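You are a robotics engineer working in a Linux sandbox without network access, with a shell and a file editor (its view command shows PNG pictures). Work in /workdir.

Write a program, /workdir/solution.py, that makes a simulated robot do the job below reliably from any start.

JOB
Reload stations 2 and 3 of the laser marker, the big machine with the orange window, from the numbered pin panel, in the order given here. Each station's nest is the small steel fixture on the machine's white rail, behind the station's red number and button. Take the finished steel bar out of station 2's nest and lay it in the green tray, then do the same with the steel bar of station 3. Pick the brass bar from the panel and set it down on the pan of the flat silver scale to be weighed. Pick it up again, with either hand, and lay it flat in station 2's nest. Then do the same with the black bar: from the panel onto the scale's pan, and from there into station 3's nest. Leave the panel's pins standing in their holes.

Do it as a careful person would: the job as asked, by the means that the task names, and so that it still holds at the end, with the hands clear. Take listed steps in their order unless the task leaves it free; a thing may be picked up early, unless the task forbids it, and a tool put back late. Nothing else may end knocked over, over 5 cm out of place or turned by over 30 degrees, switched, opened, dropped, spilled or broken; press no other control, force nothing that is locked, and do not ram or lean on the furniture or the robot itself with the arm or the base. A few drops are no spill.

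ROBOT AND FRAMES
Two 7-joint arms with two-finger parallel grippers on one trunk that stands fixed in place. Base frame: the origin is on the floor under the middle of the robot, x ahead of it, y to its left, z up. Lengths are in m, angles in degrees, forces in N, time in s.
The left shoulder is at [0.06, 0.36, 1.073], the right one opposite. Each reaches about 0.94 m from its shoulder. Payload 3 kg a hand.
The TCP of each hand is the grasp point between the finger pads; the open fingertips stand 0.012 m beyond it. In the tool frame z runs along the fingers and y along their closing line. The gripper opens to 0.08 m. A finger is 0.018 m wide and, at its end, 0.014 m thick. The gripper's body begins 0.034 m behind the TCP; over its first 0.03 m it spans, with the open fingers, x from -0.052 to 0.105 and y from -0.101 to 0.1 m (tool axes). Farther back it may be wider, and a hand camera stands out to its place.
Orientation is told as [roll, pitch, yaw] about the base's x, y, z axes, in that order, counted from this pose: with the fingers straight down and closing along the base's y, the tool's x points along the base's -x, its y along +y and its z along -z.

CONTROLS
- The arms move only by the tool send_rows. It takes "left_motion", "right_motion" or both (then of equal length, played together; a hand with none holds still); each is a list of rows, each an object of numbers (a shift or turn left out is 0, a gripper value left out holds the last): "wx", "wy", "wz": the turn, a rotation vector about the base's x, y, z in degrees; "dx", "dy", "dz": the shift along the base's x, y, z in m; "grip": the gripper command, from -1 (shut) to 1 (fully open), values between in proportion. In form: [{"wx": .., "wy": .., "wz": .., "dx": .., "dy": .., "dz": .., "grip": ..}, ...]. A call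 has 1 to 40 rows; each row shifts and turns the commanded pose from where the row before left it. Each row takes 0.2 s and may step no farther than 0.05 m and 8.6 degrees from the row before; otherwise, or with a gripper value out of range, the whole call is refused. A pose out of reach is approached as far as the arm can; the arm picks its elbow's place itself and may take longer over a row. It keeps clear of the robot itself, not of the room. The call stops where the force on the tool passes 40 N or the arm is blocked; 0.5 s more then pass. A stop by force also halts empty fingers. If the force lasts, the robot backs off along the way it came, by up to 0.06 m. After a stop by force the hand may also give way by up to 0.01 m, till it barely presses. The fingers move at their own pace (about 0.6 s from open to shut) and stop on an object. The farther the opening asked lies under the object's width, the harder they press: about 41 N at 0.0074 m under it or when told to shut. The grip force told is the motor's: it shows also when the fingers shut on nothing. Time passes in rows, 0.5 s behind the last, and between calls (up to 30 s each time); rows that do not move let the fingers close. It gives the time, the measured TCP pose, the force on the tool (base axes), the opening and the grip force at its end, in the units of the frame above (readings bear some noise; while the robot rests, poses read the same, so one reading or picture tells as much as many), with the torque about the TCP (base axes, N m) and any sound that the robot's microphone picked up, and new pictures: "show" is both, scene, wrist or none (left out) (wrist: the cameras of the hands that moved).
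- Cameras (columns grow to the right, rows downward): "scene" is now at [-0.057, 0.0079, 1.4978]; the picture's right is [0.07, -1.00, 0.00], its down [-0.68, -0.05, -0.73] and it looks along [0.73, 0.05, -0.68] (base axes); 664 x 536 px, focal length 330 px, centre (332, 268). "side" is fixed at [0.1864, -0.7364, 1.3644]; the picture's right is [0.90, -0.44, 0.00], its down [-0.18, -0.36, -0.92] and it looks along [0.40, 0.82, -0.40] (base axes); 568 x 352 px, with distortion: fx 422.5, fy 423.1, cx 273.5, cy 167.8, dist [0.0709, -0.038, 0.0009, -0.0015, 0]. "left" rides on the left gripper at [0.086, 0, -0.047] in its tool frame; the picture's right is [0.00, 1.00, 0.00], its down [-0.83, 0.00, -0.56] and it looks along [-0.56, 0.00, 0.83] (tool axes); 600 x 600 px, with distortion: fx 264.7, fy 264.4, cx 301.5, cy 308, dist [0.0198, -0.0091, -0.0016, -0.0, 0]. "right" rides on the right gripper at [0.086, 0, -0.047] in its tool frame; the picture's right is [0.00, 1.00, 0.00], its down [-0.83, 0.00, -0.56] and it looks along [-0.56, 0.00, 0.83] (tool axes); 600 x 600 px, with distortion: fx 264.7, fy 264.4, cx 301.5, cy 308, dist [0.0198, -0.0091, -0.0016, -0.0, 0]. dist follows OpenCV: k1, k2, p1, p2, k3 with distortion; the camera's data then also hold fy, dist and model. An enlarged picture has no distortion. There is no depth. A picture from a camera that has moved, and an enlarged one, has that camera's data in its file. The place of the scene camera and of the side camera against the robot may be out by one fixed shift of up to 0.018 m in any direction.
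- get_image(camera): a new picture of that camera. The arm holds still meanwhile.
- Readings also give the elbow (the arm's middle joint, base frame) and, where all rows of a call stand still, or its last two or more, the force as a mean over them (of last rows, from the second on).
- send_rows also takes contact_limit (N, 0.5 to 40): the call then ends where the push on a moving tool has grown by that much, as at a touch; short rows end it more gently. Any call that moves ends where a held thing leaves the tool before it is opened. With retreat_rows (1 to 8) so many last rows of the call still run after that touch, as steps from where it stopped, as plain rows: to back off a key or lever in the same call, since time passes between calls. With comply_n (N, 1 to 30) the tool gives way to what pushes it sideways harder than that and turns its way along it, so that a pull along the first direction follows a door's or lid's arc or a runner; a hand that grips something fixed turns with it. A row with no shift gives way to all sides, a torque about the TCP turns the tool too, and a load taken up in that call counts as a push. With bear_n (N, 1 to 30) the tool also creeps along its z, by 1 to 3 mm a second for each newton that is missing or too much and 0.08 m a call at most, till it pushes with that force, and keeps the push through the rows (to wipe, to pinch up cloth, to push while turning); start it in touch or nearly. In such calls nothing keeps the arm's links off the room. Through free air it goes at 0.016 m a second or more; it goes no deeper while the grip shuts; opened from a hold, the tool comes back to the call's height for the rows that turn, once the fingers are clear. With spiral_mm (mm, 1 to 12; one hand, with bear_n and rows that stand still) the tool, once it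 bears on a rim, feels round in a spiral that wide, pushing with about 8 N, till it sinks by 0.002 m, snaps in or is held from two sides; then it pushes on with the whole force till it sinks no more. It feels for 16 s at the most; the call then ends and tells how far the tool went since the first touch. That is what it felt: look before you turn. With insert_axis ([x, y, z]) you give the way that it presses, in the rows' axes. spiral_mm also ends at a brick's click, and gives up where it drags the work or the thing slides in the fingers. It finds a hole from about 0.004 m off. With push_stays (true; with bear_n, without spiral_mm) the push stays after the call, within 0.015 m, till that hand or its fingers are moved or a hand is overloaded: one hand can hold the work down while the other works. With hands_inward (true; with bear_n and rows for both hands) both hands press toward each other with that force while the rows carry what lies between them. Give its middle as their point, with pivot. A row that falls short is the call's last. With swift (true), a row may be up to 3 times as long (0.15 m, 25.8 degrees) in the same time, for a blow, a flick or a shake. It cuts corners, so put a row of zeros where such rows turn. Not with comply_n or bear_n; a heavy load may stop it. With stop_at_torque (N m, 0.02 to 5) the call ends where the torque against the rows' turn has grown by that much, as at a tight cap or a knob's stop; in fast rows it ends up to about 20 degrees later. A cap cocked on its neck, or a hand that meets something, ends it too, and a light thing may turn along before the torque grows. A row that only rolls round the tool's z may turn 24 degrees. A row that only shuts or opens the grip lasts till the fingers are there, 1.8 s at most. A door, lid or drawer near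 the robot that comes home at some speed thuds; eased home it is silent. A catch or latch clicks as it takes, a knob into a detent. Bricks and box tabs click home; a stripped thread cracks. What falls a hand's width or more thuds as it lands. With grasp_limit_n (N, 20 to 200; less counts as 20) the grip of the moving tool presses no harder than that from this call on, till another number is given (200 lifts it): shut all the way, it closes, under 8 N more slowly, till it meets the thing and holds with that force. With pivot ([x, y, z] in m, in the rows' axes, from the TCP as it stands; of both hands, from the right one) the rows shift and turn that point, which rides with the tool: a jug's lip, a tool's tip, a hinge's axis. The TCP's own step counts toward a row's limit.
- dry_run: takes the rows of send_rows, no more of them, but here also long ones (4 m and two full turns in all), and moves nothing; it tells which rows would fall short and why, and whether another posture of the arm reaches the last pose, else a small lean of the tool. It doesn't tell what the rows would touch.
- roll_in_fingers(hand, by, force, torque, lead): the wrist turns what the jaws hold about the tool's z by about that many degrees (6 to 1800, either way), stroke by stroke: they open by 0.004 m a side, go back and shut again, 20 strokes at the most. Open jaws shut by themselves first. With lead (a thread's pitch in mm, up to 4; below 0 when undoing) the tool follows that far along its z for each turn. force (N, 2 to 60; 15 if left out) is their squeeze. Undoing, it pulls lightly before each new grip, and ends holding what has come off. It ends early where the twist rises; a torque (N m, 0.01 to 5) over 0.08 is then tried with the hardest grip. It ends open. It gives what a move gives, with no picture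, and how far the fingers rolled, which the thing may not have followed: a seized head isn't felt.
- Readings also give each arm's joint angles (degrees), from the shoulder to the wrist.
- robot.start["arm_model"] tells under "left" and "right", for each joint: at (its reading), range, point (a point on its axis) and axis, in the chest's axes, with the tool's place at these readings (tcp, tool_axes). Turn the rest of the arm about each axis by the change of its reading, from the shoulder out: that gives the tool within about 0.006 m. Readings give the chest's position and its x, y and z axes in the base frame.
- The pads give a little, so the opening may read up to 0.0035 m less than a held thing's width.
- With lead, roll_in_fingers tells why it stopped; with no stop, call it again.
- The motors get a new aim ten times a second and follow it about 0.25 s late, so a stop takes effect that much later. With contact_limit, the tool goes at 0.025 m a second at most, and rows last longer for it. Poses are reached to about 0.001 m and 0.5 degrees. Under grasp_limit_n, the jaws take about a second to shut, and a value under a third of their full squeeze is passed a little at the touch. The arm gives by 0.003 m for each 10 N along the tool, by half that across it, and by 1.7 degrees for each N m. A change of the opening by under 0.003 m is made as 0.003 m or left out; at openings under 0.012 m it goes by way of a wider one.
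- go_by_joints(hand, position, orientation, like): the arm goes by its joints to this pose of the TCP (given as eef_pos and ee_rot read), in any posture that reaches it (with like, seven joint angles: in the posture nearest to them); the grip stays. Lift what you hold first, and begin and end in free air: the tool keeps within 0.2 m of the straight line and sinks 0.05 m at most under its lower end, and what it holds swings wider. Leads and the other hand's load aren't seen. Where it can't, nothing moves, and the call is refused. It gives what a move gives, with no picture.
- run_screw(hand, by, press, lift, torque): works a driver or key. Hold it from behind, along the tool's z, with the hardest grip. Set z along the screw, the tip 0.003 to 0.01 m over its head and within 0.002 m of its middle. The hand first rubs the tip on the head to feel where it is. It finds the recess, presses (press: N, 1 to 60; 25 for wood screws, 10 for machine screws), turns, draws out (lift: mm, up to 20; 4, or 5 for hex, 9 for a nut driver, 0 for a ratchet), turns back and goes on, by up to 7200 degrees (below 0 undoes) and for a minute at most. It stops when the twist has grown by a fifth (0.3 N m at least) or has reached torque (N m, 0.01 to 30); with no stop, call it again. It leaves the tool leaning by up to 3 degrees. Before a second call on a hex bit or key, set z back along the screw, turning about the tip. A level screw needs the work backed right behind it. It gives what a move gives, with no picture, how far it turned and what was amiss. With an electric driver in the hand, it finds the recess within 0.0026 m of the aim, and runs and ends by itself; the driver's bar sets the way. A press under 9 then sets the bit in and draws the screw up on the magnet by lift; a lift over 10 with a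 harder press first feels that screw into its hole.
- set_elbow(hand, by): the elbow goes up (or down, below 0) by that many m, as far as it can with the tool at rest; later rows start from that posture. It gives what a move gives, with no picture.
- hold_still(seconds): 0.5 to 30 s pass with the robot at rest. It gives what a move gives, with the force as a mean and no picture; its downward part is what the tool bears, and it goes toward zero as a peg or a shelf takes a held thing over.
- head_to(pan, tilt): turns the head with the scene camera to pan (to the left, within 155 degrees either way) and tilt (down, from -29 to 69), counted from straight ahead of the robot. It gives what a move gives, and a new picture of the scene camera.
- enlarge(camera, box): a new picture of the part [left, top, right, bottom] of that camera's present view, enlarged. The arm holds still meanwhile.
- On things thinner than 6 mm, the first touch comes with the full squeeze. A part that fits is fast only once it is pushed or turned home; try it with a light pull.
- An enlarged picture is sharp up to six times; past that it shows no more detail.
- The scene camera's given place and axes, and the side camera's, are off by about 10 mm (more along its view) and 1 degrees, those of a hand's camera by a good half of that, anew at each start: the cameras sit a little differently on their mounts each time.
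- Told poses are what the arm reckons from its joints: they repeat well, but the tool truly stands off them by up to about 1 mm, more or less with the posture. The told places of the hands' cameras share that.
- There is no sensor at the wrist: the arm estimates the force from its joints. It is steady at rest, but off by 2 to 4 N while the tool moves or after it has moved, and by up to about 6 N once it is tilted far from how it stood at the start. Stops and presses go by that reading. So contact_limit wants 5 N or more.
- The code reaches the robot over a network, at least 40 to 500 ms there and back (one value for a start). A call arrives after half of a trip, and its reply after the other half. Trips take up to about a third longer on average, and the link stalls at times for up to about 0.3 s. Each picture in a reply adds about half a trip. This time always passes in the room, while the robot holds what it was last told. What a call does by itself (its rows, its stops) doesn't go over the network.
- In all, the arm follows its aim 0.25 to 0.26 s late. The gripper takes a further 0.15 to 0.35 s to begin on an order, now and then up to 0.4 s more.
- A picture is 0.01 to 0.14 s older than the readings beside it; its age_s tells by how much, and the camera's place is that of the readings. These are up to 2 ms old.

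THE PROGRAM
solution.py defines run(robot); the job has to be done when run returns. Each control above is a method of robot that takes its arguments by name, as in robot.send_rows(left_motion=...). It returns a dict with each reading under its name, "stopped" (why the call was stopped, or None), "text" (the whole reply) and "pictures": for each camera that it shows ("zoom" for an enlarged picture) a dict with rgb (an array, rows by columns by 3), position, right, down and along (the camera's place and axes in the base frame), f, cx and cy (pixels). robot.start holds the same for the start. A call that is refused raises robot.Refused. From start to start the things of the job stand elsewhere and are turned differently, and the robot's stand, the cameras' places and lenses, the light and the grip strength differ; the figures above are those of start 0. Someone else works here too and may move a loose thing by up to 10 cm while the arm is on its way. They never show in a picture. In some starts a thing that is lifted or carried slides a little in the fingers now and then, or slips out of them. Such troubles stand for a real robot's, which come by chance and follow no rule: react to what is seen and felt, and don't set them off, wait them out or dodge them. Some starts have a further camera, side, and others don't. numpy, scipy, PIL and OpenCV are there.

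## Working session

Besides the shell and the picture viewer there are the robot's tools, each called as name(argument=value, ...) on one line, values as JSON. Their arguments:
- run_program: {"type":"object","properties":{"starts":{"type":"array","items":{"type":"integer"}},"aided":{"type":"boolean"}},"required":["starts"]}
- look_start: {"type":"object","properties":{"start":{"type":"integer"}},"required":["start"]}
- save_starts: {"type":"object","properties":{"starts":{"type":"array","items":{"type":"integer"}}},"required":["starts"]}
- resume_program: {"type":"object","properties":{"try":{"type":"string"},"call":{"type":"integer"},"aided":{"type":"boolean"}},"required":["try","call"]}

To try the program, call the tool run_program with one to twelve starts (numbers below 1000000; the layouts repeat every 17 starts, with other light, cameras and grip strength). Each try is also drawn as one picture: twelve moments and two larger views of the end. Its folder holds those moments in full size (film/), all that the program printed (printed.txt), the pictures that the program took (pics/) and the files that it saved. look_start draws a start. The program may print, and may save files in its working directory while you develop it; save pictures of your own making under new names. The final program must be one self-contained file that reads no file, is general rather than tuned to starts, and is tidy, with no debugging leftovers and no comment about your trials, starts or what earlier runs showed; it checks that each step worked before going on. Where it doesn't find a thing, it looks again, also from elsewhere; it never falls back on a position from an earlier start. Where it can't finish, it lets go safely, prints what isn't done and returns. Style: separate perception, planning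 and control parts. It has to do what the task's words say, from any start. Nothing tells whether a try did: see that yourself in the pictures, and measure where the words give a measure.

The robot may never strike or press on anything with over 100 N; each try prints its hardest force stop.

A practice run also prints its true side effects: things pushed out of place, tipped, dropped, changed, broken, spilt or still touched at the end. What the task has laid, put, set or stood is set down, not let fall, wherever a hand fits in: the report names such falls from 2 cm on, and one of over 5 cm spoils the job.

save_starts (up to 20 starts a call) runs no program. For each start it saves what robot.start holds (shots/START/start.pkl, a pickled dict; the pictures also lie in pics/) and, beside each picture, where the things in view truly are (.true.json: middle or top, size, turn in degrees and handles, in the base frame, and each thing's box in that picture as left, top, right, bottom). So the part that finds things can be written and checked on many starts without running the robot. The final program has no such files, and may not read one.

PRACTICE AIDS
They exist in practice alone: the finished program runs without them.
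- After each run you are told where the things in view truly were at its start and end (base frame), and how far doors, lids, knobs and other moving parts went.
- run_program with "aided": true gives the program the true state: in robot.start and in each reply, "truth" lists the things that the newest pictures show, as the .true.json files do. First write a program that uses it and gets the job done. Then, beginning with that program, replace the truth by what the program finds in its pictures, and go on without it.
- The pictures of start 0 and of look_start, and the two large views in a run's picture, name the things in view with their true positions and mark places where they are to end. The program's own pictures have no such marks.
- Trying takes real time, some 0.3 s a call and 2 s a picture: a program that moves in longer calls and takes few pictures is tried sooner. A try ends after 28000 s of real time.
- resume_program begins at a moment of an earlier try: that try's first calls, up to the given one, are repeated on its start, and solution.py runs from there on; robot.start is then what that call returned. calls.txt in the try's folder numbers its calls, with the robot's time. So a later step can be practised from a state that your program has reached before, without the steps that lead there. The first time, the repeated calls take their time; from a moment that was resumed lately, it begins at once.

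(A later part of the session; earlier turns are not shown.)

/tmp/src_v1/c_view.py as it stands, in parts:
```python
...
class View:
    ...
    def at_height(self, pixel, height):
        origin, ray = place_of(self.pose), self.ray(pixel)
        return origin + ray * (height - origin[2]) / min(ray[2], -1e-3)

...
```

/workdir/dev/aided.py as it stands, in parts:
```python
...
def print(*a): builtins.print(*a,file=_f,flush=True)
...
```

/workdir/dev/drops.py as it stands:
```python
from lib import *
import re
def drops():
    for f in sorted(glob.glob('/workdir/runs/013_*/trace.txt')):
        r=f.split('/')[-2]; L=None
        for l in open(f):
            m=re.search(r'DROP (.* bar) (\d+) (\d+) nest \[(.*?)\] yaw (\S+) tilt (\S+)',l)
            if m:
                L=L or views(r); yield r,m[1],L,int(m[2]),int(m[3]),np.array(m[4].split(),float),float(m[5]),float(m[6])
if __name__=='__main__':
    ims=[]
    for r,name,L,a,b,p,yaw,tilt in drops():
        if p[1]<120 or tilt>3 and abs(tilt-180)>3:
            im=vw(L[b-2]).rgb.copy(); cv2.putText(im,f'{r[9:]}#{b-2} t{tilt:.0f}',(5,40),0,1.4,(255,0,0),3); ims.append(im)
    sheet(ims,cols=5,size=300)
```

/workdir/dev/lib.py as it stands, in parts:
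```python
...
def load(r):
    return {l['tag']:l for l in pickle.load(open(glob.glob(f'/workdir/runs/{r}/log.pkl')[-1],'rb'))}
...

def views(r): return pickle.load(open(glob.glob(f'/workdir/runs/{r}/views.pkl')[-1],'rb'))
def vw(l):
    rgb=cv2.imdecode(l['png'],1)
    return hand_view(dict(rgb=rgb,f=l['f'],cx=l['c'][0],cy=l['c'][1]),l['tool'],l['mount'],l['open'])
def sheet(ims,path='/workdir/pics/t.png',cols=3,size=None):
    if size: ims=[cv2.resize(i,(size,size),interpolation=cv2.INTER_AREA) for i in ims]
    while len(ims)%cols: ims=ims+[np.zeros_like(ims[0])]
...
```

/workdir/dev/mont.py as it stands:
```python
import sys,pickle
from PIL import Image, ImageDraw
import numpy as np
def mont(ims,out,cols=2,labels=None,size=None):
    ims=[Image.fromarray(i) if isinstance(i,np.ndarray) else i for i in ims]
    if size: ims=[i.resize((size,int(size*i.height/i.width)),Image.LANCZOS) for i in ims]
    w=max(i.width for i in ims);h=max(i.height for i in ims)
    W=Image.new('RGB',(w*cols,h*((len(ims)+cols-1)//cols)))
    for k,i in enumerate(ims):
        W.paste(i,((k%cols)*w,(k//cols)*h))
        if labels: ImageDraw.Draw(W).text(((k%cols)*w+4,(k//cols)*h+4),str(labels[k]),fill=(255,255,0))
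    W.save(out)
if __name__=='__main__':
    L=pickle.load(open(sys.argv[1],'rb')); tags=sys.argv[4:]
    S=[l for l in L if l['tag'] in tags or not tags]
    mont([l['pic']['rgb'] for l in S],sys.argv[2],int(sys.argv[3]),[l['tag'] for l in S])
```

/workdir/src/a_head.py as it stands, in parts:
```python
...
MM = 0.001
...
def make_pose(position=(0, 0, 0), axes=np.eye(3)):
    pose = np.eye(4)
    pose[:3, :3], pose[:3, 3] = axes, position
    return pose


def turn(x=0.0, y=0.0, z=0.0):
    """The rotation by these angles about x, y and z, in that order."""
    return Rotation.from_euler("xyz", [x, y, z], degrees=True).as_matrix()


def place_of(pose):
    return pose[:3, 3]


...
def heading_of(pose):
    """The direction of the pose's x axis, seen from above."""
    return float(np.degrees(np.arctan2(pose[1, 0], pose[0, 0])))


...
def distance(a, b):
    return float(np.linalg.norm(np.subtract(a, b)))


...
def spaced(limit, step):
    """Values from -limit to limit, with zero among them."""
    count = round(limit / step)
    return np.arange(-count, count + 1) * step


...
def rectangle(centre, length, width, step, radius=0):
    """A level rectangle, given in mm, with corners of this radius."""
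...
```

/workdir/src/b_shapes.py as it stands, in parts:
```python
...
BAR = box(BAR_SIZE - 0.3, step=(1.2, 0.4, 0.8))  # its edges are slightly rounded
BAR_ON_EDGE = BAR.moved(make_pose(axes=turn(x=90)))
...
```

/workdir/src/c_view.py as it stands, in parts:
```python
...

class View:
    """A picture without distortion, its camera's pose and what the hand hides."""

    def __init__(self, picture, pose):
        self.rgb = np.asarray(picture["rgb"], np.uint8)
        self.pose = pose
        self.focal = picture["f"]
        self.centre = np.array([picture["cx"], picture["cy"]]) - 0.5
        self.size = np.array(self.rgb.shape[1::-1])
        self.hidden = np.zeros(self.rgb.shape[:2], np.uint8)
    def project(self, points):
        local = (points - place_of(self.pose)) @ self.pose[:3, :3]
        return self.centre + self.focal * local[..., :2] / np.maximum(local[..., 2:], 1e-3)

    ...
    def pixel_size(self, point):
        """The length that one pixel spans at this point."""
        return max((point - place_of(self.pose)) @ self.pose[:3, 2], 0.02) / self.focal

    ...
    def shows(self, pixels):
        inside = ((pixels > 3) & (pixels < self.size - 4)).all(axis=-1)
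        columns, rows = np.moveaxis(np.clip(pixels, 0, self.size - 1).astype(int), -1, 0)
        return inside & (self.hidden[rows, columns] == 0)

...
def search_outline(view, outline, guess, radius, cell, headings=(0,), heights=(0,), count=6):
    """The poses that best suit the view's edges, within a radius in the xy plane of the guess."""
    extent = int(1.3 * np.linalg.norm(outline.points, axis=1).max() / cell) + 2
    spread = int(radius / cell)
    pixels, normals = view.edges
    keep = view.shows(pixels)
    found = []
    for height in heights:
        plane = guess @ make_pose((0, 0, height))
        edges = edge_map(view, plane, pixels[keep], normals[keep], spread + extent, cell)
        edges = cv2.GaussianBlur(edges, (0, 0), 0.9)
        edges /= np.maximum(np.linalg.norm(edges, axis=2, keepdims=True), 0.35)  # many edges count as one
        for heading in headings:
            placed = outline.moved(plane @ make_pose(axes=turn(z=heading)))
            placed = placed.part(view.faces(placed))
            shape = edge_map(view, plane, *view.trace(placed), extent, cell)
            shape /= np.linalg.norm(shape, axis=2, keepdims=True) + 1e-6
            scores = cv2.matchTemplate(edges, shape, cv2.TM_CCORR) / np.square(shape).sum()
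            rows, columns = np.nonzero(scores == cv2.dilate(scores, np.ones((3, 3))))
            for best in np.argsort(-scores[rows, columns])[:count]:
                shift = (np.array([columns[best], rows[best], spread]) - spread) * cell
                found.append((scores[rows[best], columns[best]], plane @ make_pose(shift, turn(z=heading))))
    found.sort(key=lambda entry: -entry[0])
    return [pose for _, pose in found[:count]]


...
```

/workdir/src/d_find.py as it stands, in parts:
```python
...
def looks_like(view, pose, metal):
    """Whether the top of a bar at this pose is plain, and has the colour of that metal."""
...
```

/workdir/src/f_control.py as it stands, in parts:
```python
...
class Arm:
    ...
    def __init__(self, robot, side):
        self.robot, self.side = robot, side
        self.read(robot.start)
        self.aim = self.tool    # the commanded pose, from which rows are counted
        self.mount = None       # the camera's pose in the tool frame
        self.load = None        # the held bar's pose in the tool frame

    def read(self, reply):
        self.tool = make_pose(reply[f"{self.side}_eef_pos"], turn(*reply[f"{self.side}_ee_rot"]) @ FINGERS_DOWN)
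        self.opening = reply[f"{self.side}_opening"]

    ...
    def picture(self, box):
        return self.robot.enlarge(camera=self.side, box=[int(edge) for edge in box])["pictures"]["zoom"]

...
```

View /workdir/pics/t.png

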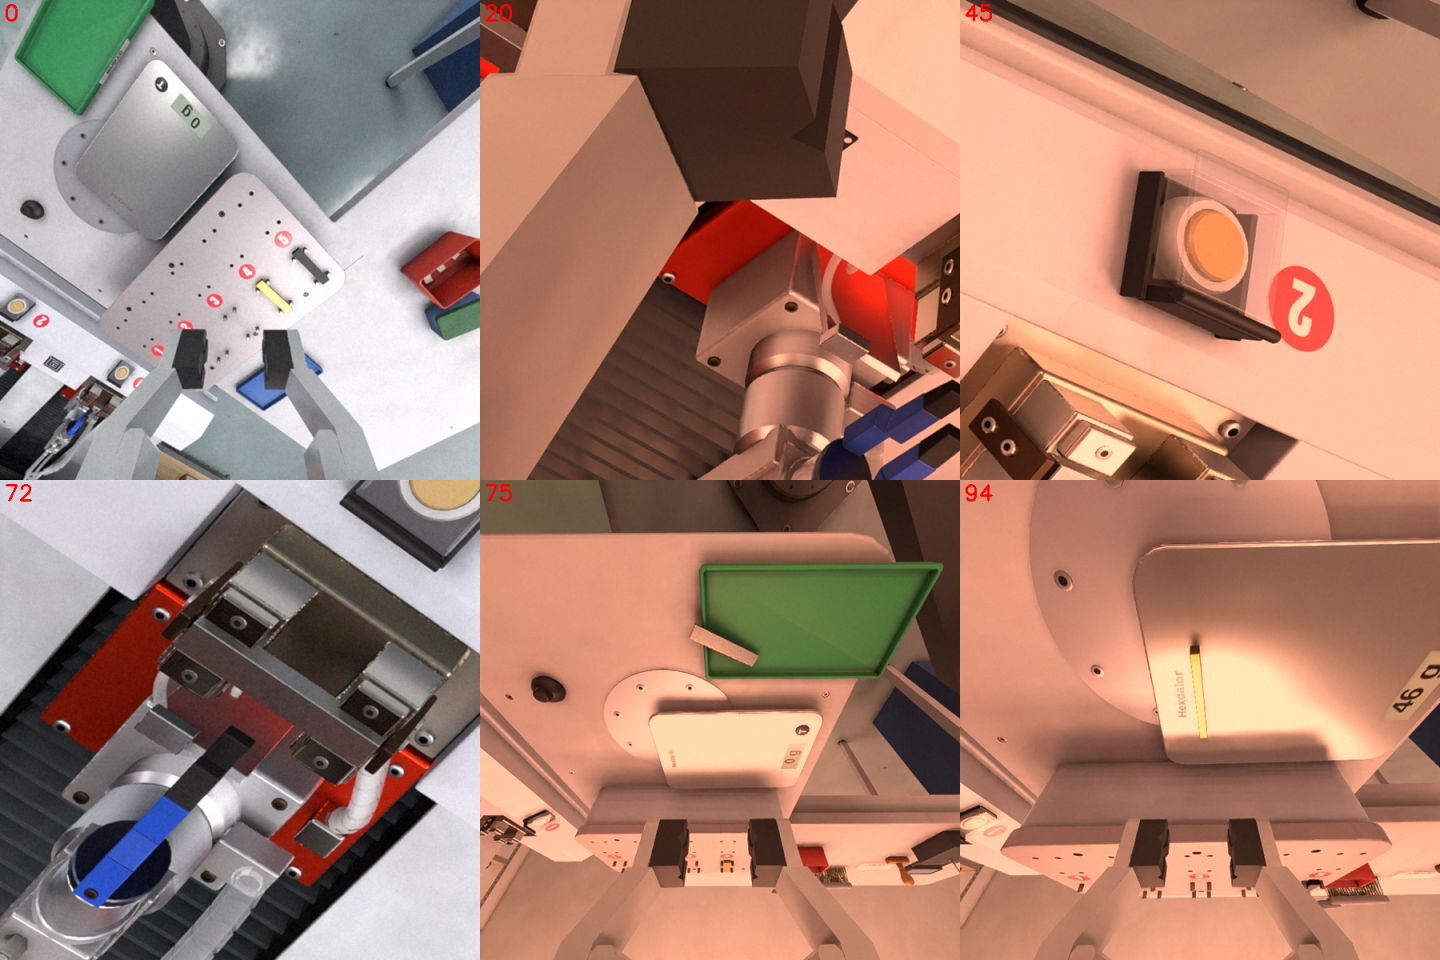

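```bash
cd /workdir && cat > dev/t11.py <<'EOF'
from lib import *
def cast(rgb):
    a=rgb.reshape(-1,3)[::17].astype(float); a=a[(a.max(1)<245)&(a.min(1)>40)]
    return np.median(a[:,0]/a[:,1]),np.median(a[:,2]/a[:,1])
for r in sorted(glob.glob('runs/01[0-3]_*')):
    L=views(r[5:]); o=r[5:]
    for s in('left','right'):
        c=np.array([cast(cv2.imdecode(l['png'],1)) for l in L if l['side']==s and l['f']<300]); o+=f' {s} {c.min(0)} {c.max(0)}'
    print(o)
for n in (6,):
    s=pickle.load(open(f'shots/{n}/start.pkl','rb')); print(n,{k:np.round(cast(np.array(p['rgb'])),2) for k,p in s['pictures'].items()})
for f in sorted(glob.glob('runs/013_start6/pics/*right*.png')+glob.glob('runs/013_start6/pics/*zoom*.png'),key=lambda f:f.split('/')[-1])[:24]: print(f.split('/')[-1],np.round(cast(np.array(Image.open(f).convert('RGB'))),2),end='; ')
EOF
python3 dev/t11.py; ls shots
```

```text
010_start3 left [0.99 1.  ] [1.04 1.  ] right [0.94 1.01] [0.98 1.02]
010_start4 left [0.97 1.04] [1.02 1.04] right [0.96 1.04] [0.99 1.05]
011_start1 left [0.97 1.03] [1.02 1.03] right [0.94 1.01] [0.99 1.02]
011_start3 left [0.99 1.  ] [1.04 1.  ] right [0.93 1.02] [0.98 1.02]
012_start17 left [0.99 1.02] [1.04 1.03] right [0.94 1.02] [0.99 1.02]
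012_start18 left [0.96 1.03] [1.02 1.03] right [0.87 1.05] [0.93 1.06]
012_start19 left [0.95 1.01] [0.99 1.02] right [0.93 1.03] [0.98 1.04]
012_start20 left [0.96 1.05] [1.01 1.06] right [0.94 1.04] [0.98 1.05]
012_start21 left [0.96 1.01] [1.01 1.01] right [0.89 1.06] [0.93 1.06]
012_start22 left [0.92 1.07] [0.97 1.07] right [0.87 1.09] [0.9  1.09]
012_start23 left [1.   1.02] [1.05 1.02] right [0.91 1.05] [0.94 1.05]
012_start24 left [0.96 1.07] [0.96 1.07] right [0.98 1.03] [1.01 1.04]
012_start25 left [0.95 1.07] [1.   1.08] right [0.92 1.05] [0.95 1.06]
012_start26 left [0.95 1.04] [1.   1.04] right [0.91 1.04] [0.96 1.05]
013_start2 left [0.97 1.01] [1.01 1.02] right [0.93 1.01] [0.97 1.03]
013_start5 left [0.98 1.05] [1.01 1.05] right [0.95 1.03] [0.98 1.05]
013_start6 left [0.99 1.02] [1.04 1.02] right [1.43 0.8 ] [1.51 0.81]
013_start9 left [0.97 1.04] [1.   1.04] right [0.95 1.01] [1.   1.03]
6 {'scene': array([0.95, 1.04]), 'right': array([1.47, 0.8 ]), 'left': array([0.99, 1.02]), 'side': array([0.96, 1.02])}
000_right.png [1.47 0.8 ]; 002_zoom.png [1.   1.02]; 004_zoom.png [0.99 1.01]; 007_zoom.png [1.48 0.8 ]; 009_zoom.png [1.48 0.8 ]; 011_zoom.png [1.   1.02]; 012_zoom.png [1.   1.04]; 014_zoom.png [1.   1.05]; 015_zoom.png [1.06 1.01]; 016_zoom.png [1.06 1.01]; 017_zoom.png [1.04 1.02]; 018_zoom.png [1.   1.04]; 019_zoom.png [1.01 1.02]; 020_zoom.png [1.05 1.01]; 021_zoom.png [1.01 1.01]; 026_zoom.png [1.49 0.81]; 027_zoom.png [1.52 0.81]; 028_zoom.png [1.42 0.8 ]; 029_zoom.png [1.46 0.8 ]; 030_zoom.png [1.41 0.79]; 031_zoom.png [1.54 0.8 ]; 032_zoom.png [1.47 0.79]; 033_zoom.png [1.5  0.82]; 037_zoom.png [1.43 0.8 ]; 0
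1
10
11
12
13
14
15
16
2
3
4
5
6
7
8
9
```

```bash
cd /workdir && cat > dev/t11.py <<'EOF'
from lib import *
def cast(a):
    a=a.reshape(-1,3)[::7].astype(float); a=a[(a.max(1)<250)&(a.min(1)>40)]
    return np.median(a[:,0]/a[:,1]),np.median(a[:,2]/a[:,1]),np.median(a[:,1])
R=[]
for r in sorted(glob.glob('runs/01[0-3]_*')):
    L=views(r[5:])
    for s in('left','right'):
        V=[vw(l) for l in L if l['side']==s and l['f']<300]
        hand=np.array([cast(v.rgb[v.hidden>0]) for v in V]); rest=np.array([cast(v.rgb[v.hidden==0]) for v in V])
        R.append(np.r_[hand[0],np.ptp(hand,axis=0),hand[0,:2]/np.median(rest,0)[:2]])
R=np.array(R); print(np.percentile(R,[0,10,50,90,100],axis=0))
for n in range(17):
    s=pickle.load(open(f'shots/{n}/start.pkl','rb')) if os.path.exists(f'shots/{n}/start.pkl') else None
    if s: print(n,*[np.round(cast(np.array(s['pictures'][k]['rgb'])[560:]),2) for k in('left','right')],end=' | ')
EOF
python3 dev/t11.py
```

```text
[[  0.88   0.8  131.     0.     0.     0.     0.95   0.98]
 [  0.92   1.   140.5    0.01   0.01  15.     0.98   0.98]
 [  0.96   1.02 161.     0.01   0.01  32.5    0.99   0.99]
 [  0.98   1.06 182.     0.04   0.02  54.     1.02   1.  ]
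 [  1.47   1.08 192.     0.1    0.04  71.     1.03   1.  ]]
0 [  0.98   1.02 123.  ] [  0.96   1.01 147.  ] | 1 [  0.96   1.02 162.  ] [  0.97   1.   144.  ] | 2 [  0.97   1.   155.  ] [  0.95   1.01 136.  ] | 3 [  0.97   0.99 155.  ] [  0.96   1.01 138.  ] | 4 [  0.97   1.03 182.  ] [  0.97   1.04 164.  ] | 5 [  0.97   1.03 145.  ] [  0.96   1.02 154.  ] | 6 [  0.98   1.01 173.  ] [  1.48   0.8  137.  ] | 7 [  0.95   1.03 165.  ] [  0.94   1.03 165.  ] | 8 [  0.96   1.05 166.  ] [  0.97   1.04 151.  ] | 9 [  0.96   1.02 141.  ] [  0.98   1.   144.  ] | 10 [  0.98   0.98 183.  ] [  0.96   1.   154.  ] | 11 [  0.95   1.05 170.  ] [  0.96   1.06 146.  ] | 12 [  0.95   0.99 159.  ] [  0.94   1.01 137.  ] | 13 [  0.9    1.05 128.  ] [  0.93   1.02 125.  ] | 14 [  0.83   1.12 145.  ] [  0.95   1.04 126.  ] | 15 [  0.94   1.03 143.  ] [  0.85   1.1  154.  ] | 16 [  0.94   1.06 138.  ] [  0.93   1.02 128.  ] | 
```

```bash
cd /workdir && python3 - <<'EOF'
p='/workdir/src/c_view.py'; s=open(p).read()
s=s.replace('''class View:
''','''def colour_cast(picture):
    """A hand camera's gain for each colour, from the hand's grey body at the foot of its picture."""
    rgb = np.asarray(picture["rgb"], float)
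    grey = np.median(rgb[-len(rgb) // 15:], axis=(0, 1)) + 1
    return grey / grey[1]


def without_cast(picture, cast):
    rgb = np.asarray(picture["rgb"])
    neutral = rgb / cast
    neutral = np.where(rgb > 252, neutral.max(axis=2, keepdims=True), neutral)
    return dict(picture, rgb=np.clip(neutral.round(), 0, 255))


class View:
''',1)
s=s.replace('''            shape /= np.linalg.norm(shape, axis=2, keepdims=True) + 1e-6
            scores = cv2.matchTemplate(edges, shape, cv2.TM_CCORR) / np.square(shape).sum()
''','''            shape /= np.linalg.norm(shape, axis=2, keepdims=True) + 1e-6
            mean = shape.sum(axis=(0, 1)) / np.square(shape).sum()
            shape *= 1 - shape @ mean[:, None]  # the rarer direction, as of a bar's ends, counts for more
            scores = cv2.matchTemplate(edges, shape, cv2.TM_CCORR) / np.linalg.norm(shape, axis=2).sum()
''')
open(p,'w').write(s)
p='/workdir/src/f_control.py'; s=open(p).read()
s=s.replace('''        self.aim = self.tool    # the commanded''','''        self.cast = colour_cast(robot.start["pictures"][side])
        self.aim = self.tool    # the commanded''')
s=s.replace('''        return self.robot.enlarge(camera=self.side, box=[int(edge) for edge in box])["pictures"]["zoom"]''','''        reply = self.robot.enlarge(camera=self.side, box=[int(edge) for edge in box])
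        return without_cast(reply["pictures"]["zoom"], self.cast)''')
open(p,'w').write(s)
p='/workdir/dev/lib.py'; s=open(p).read()
s=s.replace('''def views(r): return pickle.load(open(glob.glob(f'/workdir/runs/{r}/views.pkl')[-1],'rb'))''','''def views(r):
    L=pickle.load(open(glob.glob(f'/workdir/runs/{r}/views.pkl')[-1],'rb'))
    if int(r[:3])<=13:
        C={s:colour_cast(dict(rgb=np.array(Image.open(f'/workdir/runs/{r}/pics/000_{s}.png').convert('RGB')))) for s in('left','right')}
        for l in L: l['cast']=C[l['side']]
    return L''').replace('''    rgb=cv2.imdecode(l['png'],1)
''','''    rgb=cv2.imdecode(l['png'],1)
    if 'cast' in l: rgb=without_cast(dict(rgb=rgb),l['cast'])['rgb']
''')
open(p,'w').write(s)
EOF
cat > dev/mkset.py <<'EOF'
"""collects views with bars and their truth into dev/barset.pkl"""
from drops import *
S=[]; NAME={'steel bar':'steel','brass bar':'brass','black aluminium bar':'black'}
def bars(l): return [(NAME[t['name']],np.array(t['centre']),t['yaw']-90,t.get('tilt',0)) for t in l['truth'] if t['name'] in NAME]
for r,name,L,a,b,p,yaw,tilt in drops():
    if p[2]>100: continue
    for n in range(a,b):
        l=L[n]; B=[x for x in bars(l) if x[0]==NAME[name] and abs(x[2]+90-yaw)<.5]
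        if B: S.append(dict(tag=f'{r}#{n}',l=l,bar=B[0],all=bars(l),kind=('wide' if l['f']<300 else 'zoom' if n==b-2 or b-a<5 else 'close'),drop=True,start=place_of(L[a]['tool'])))
for r in sorted(glob.glob('/workdir/runs/012_*')+glob.glob('/workdir/runs/011_*')):
    r=r.split('/')[-1]; L=views(r); seen=set()
    for name,n,a,k,res in pickle.load(open(f'/workdir/runs/{r}/finds.pkl','rb')):
        if name!='find_bar' or n in seen: continue
        seen.add(n); l=L[n]; B=[x for x in bars(l) if x[0]==a[0] and distance(x[1],place_of(a[1]))<a[2]+.006]
        B=min(B,key=lambda x:distance(x[1],place_of(a[1]))) if B else None
        S.append(dict(tag=f'{r}#{n}',l=l,bar=B,all=bars(l),kind='wide' if a[2]>.1 else 'close' if a[2]>.004 else 'nest',drop=False,args=a,kw=k))
pickle.dump(S,open('/workdir/dev/barset.pkl','wb'))
import collections; print(collections.Counter((s['kind'],s['drop'],s['bar'] is not None) for s in S))
EOF
python3 dev/mkset.py
cat > dev/t12.py <<'EOF'
"""rank of the true bar in the coarse search"""
from lib import *
import time
from multiprocessing import Pool
cv2.setNumThreads(1)
S=pickle.load(open('dev/barset.pkl','rb'))
TOP=rectangle((0,0,3),69.7,12.7,.6); TOPE=rectangle((0,0,6.5),69.7,5.7,.6)
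def one(s):
    v=vw(s['l']); m,c,yaw,tilt=s['bar']; edge=45<tilt<135; out=[]
    if s['drop']: g=make_pose([*s['start'][:2],c[2]+.003],turn(z=45)); rad=.13; lee=.012
    else: g=at_height(s['args'][1],c[2]); rad=s['args'][2]; lee=0
    cell = max(0.8 * MM, 1.5 * v.pixel_size(place_of(g)), rad / 150)
    for shape in ((BAR_ON_EDGE,TOPE) if edge else (BAR,TOP)):
        P=search_outline(v,shape,g,rad,cell,spaced(90,3),spaced(lee,3*cell),300)
        px=v.project(c); ok=[distance(v.project(place_of(p)),px)<8 and abs((heading_of(p)-yaw+90)%180-90)<5 for p in P]
        look=[looks_like(v,p,m) for p in P]; 
        good=[o for o,l in zip(ok,look) if l]
        out+=[ok.index(True) if True in ok else 999, good.index(True) if True in good else 999]
    return s['tag'],m,tilt,out,(c-place_of(g))[:2]*1e3,bool(v.shows(v.project(c)))
with Pool(2) as p: R=p.map(one,[s for s in S if s['kind']=='wide' and s['bar']])
A=np.array([r[3] for r in R if r[5]]); print(len(A),(A==0).mean(0),(A<8).mean(0),(A<300).mean(0))
for r in R:
    if r[5] and max(r[3][1],r[3][3])>3: print(*r)
EOF
time python3 dev/t12.py
```

```text
Counter({('close', False, True): 93, ('wide', True, True): 91, ('wide', False, True): 59, ('nest', False, True): 47, ('zoom', True, True): 30, ('close', True, True): 29, ('wide', False, False): 18, ('close', False, False): 12, ('nest', False, False): 1})
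Still running in the background as job /tmp/bash_jobs.1000/2cf80800cf2d (pid 3718).
```

```bash
cat /tmp/bash_jobs.1000/2cf80800cf2d/stdout | tail -50; cat /tmp/bash_jobs.1000/2cf80800cf2d/rc; cd /workdir; ls; wc -l src/*; ls dev
```

```text
Counter({('close', False, True): 93, ('wide', True, True): 91, ('wide', False, True): 59, ('nest', False, True): 47, ('zoom', True, True): 30, ('close', True, True): 29, ('wide', False, False): 18, ('close', False, False): 12, ('nest', False, False): 1})
build.sh
dev
pics
runs
shots
solution.py
src
start0
summ.py
  159 src/a_head.py
   97 src/b_shapes.py
  233 src/c_view.py
  209 src/d_find.py
   93 src/e_plan.py
  139 src/f_control.py
  156 src/g_scout.py
  189 src/h_job.py
 1275 total
aided.py
ba0.py
barset.pkl
base.py
cal0.pkl
dropper.py
drops.py
fing.pkl
fing0.py
fing1.py
geo.py
lib.py
m1.py
m2.py
mkset.py
mont.py
mount_0.pkl
mount_1.pkl
mount_10.pkl
mount_11.pkl
mount_12.pkl
mount_13.pkl
mount_14.pkl
mount_15.pkl
mount_16.pkl
mount_2.pkl
mount_3.pkl
mount_4.pkl
mount_5.pkl
mount_6.pkl
mount_7.pkl
mount_8.pkl
mount_9.pkl
odd.py
recorder.py
sf.py
show.py
sv.py
t1.py
t10.py
t11.py
t12.py
t2.py
t3.py
t4.py
t5.py
t6.py
t7.py
t8.py
t9.py
v1.pycat: /tmp/bash_jobs.1000/2cf80800cf2d/rc: No such file or directory
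```

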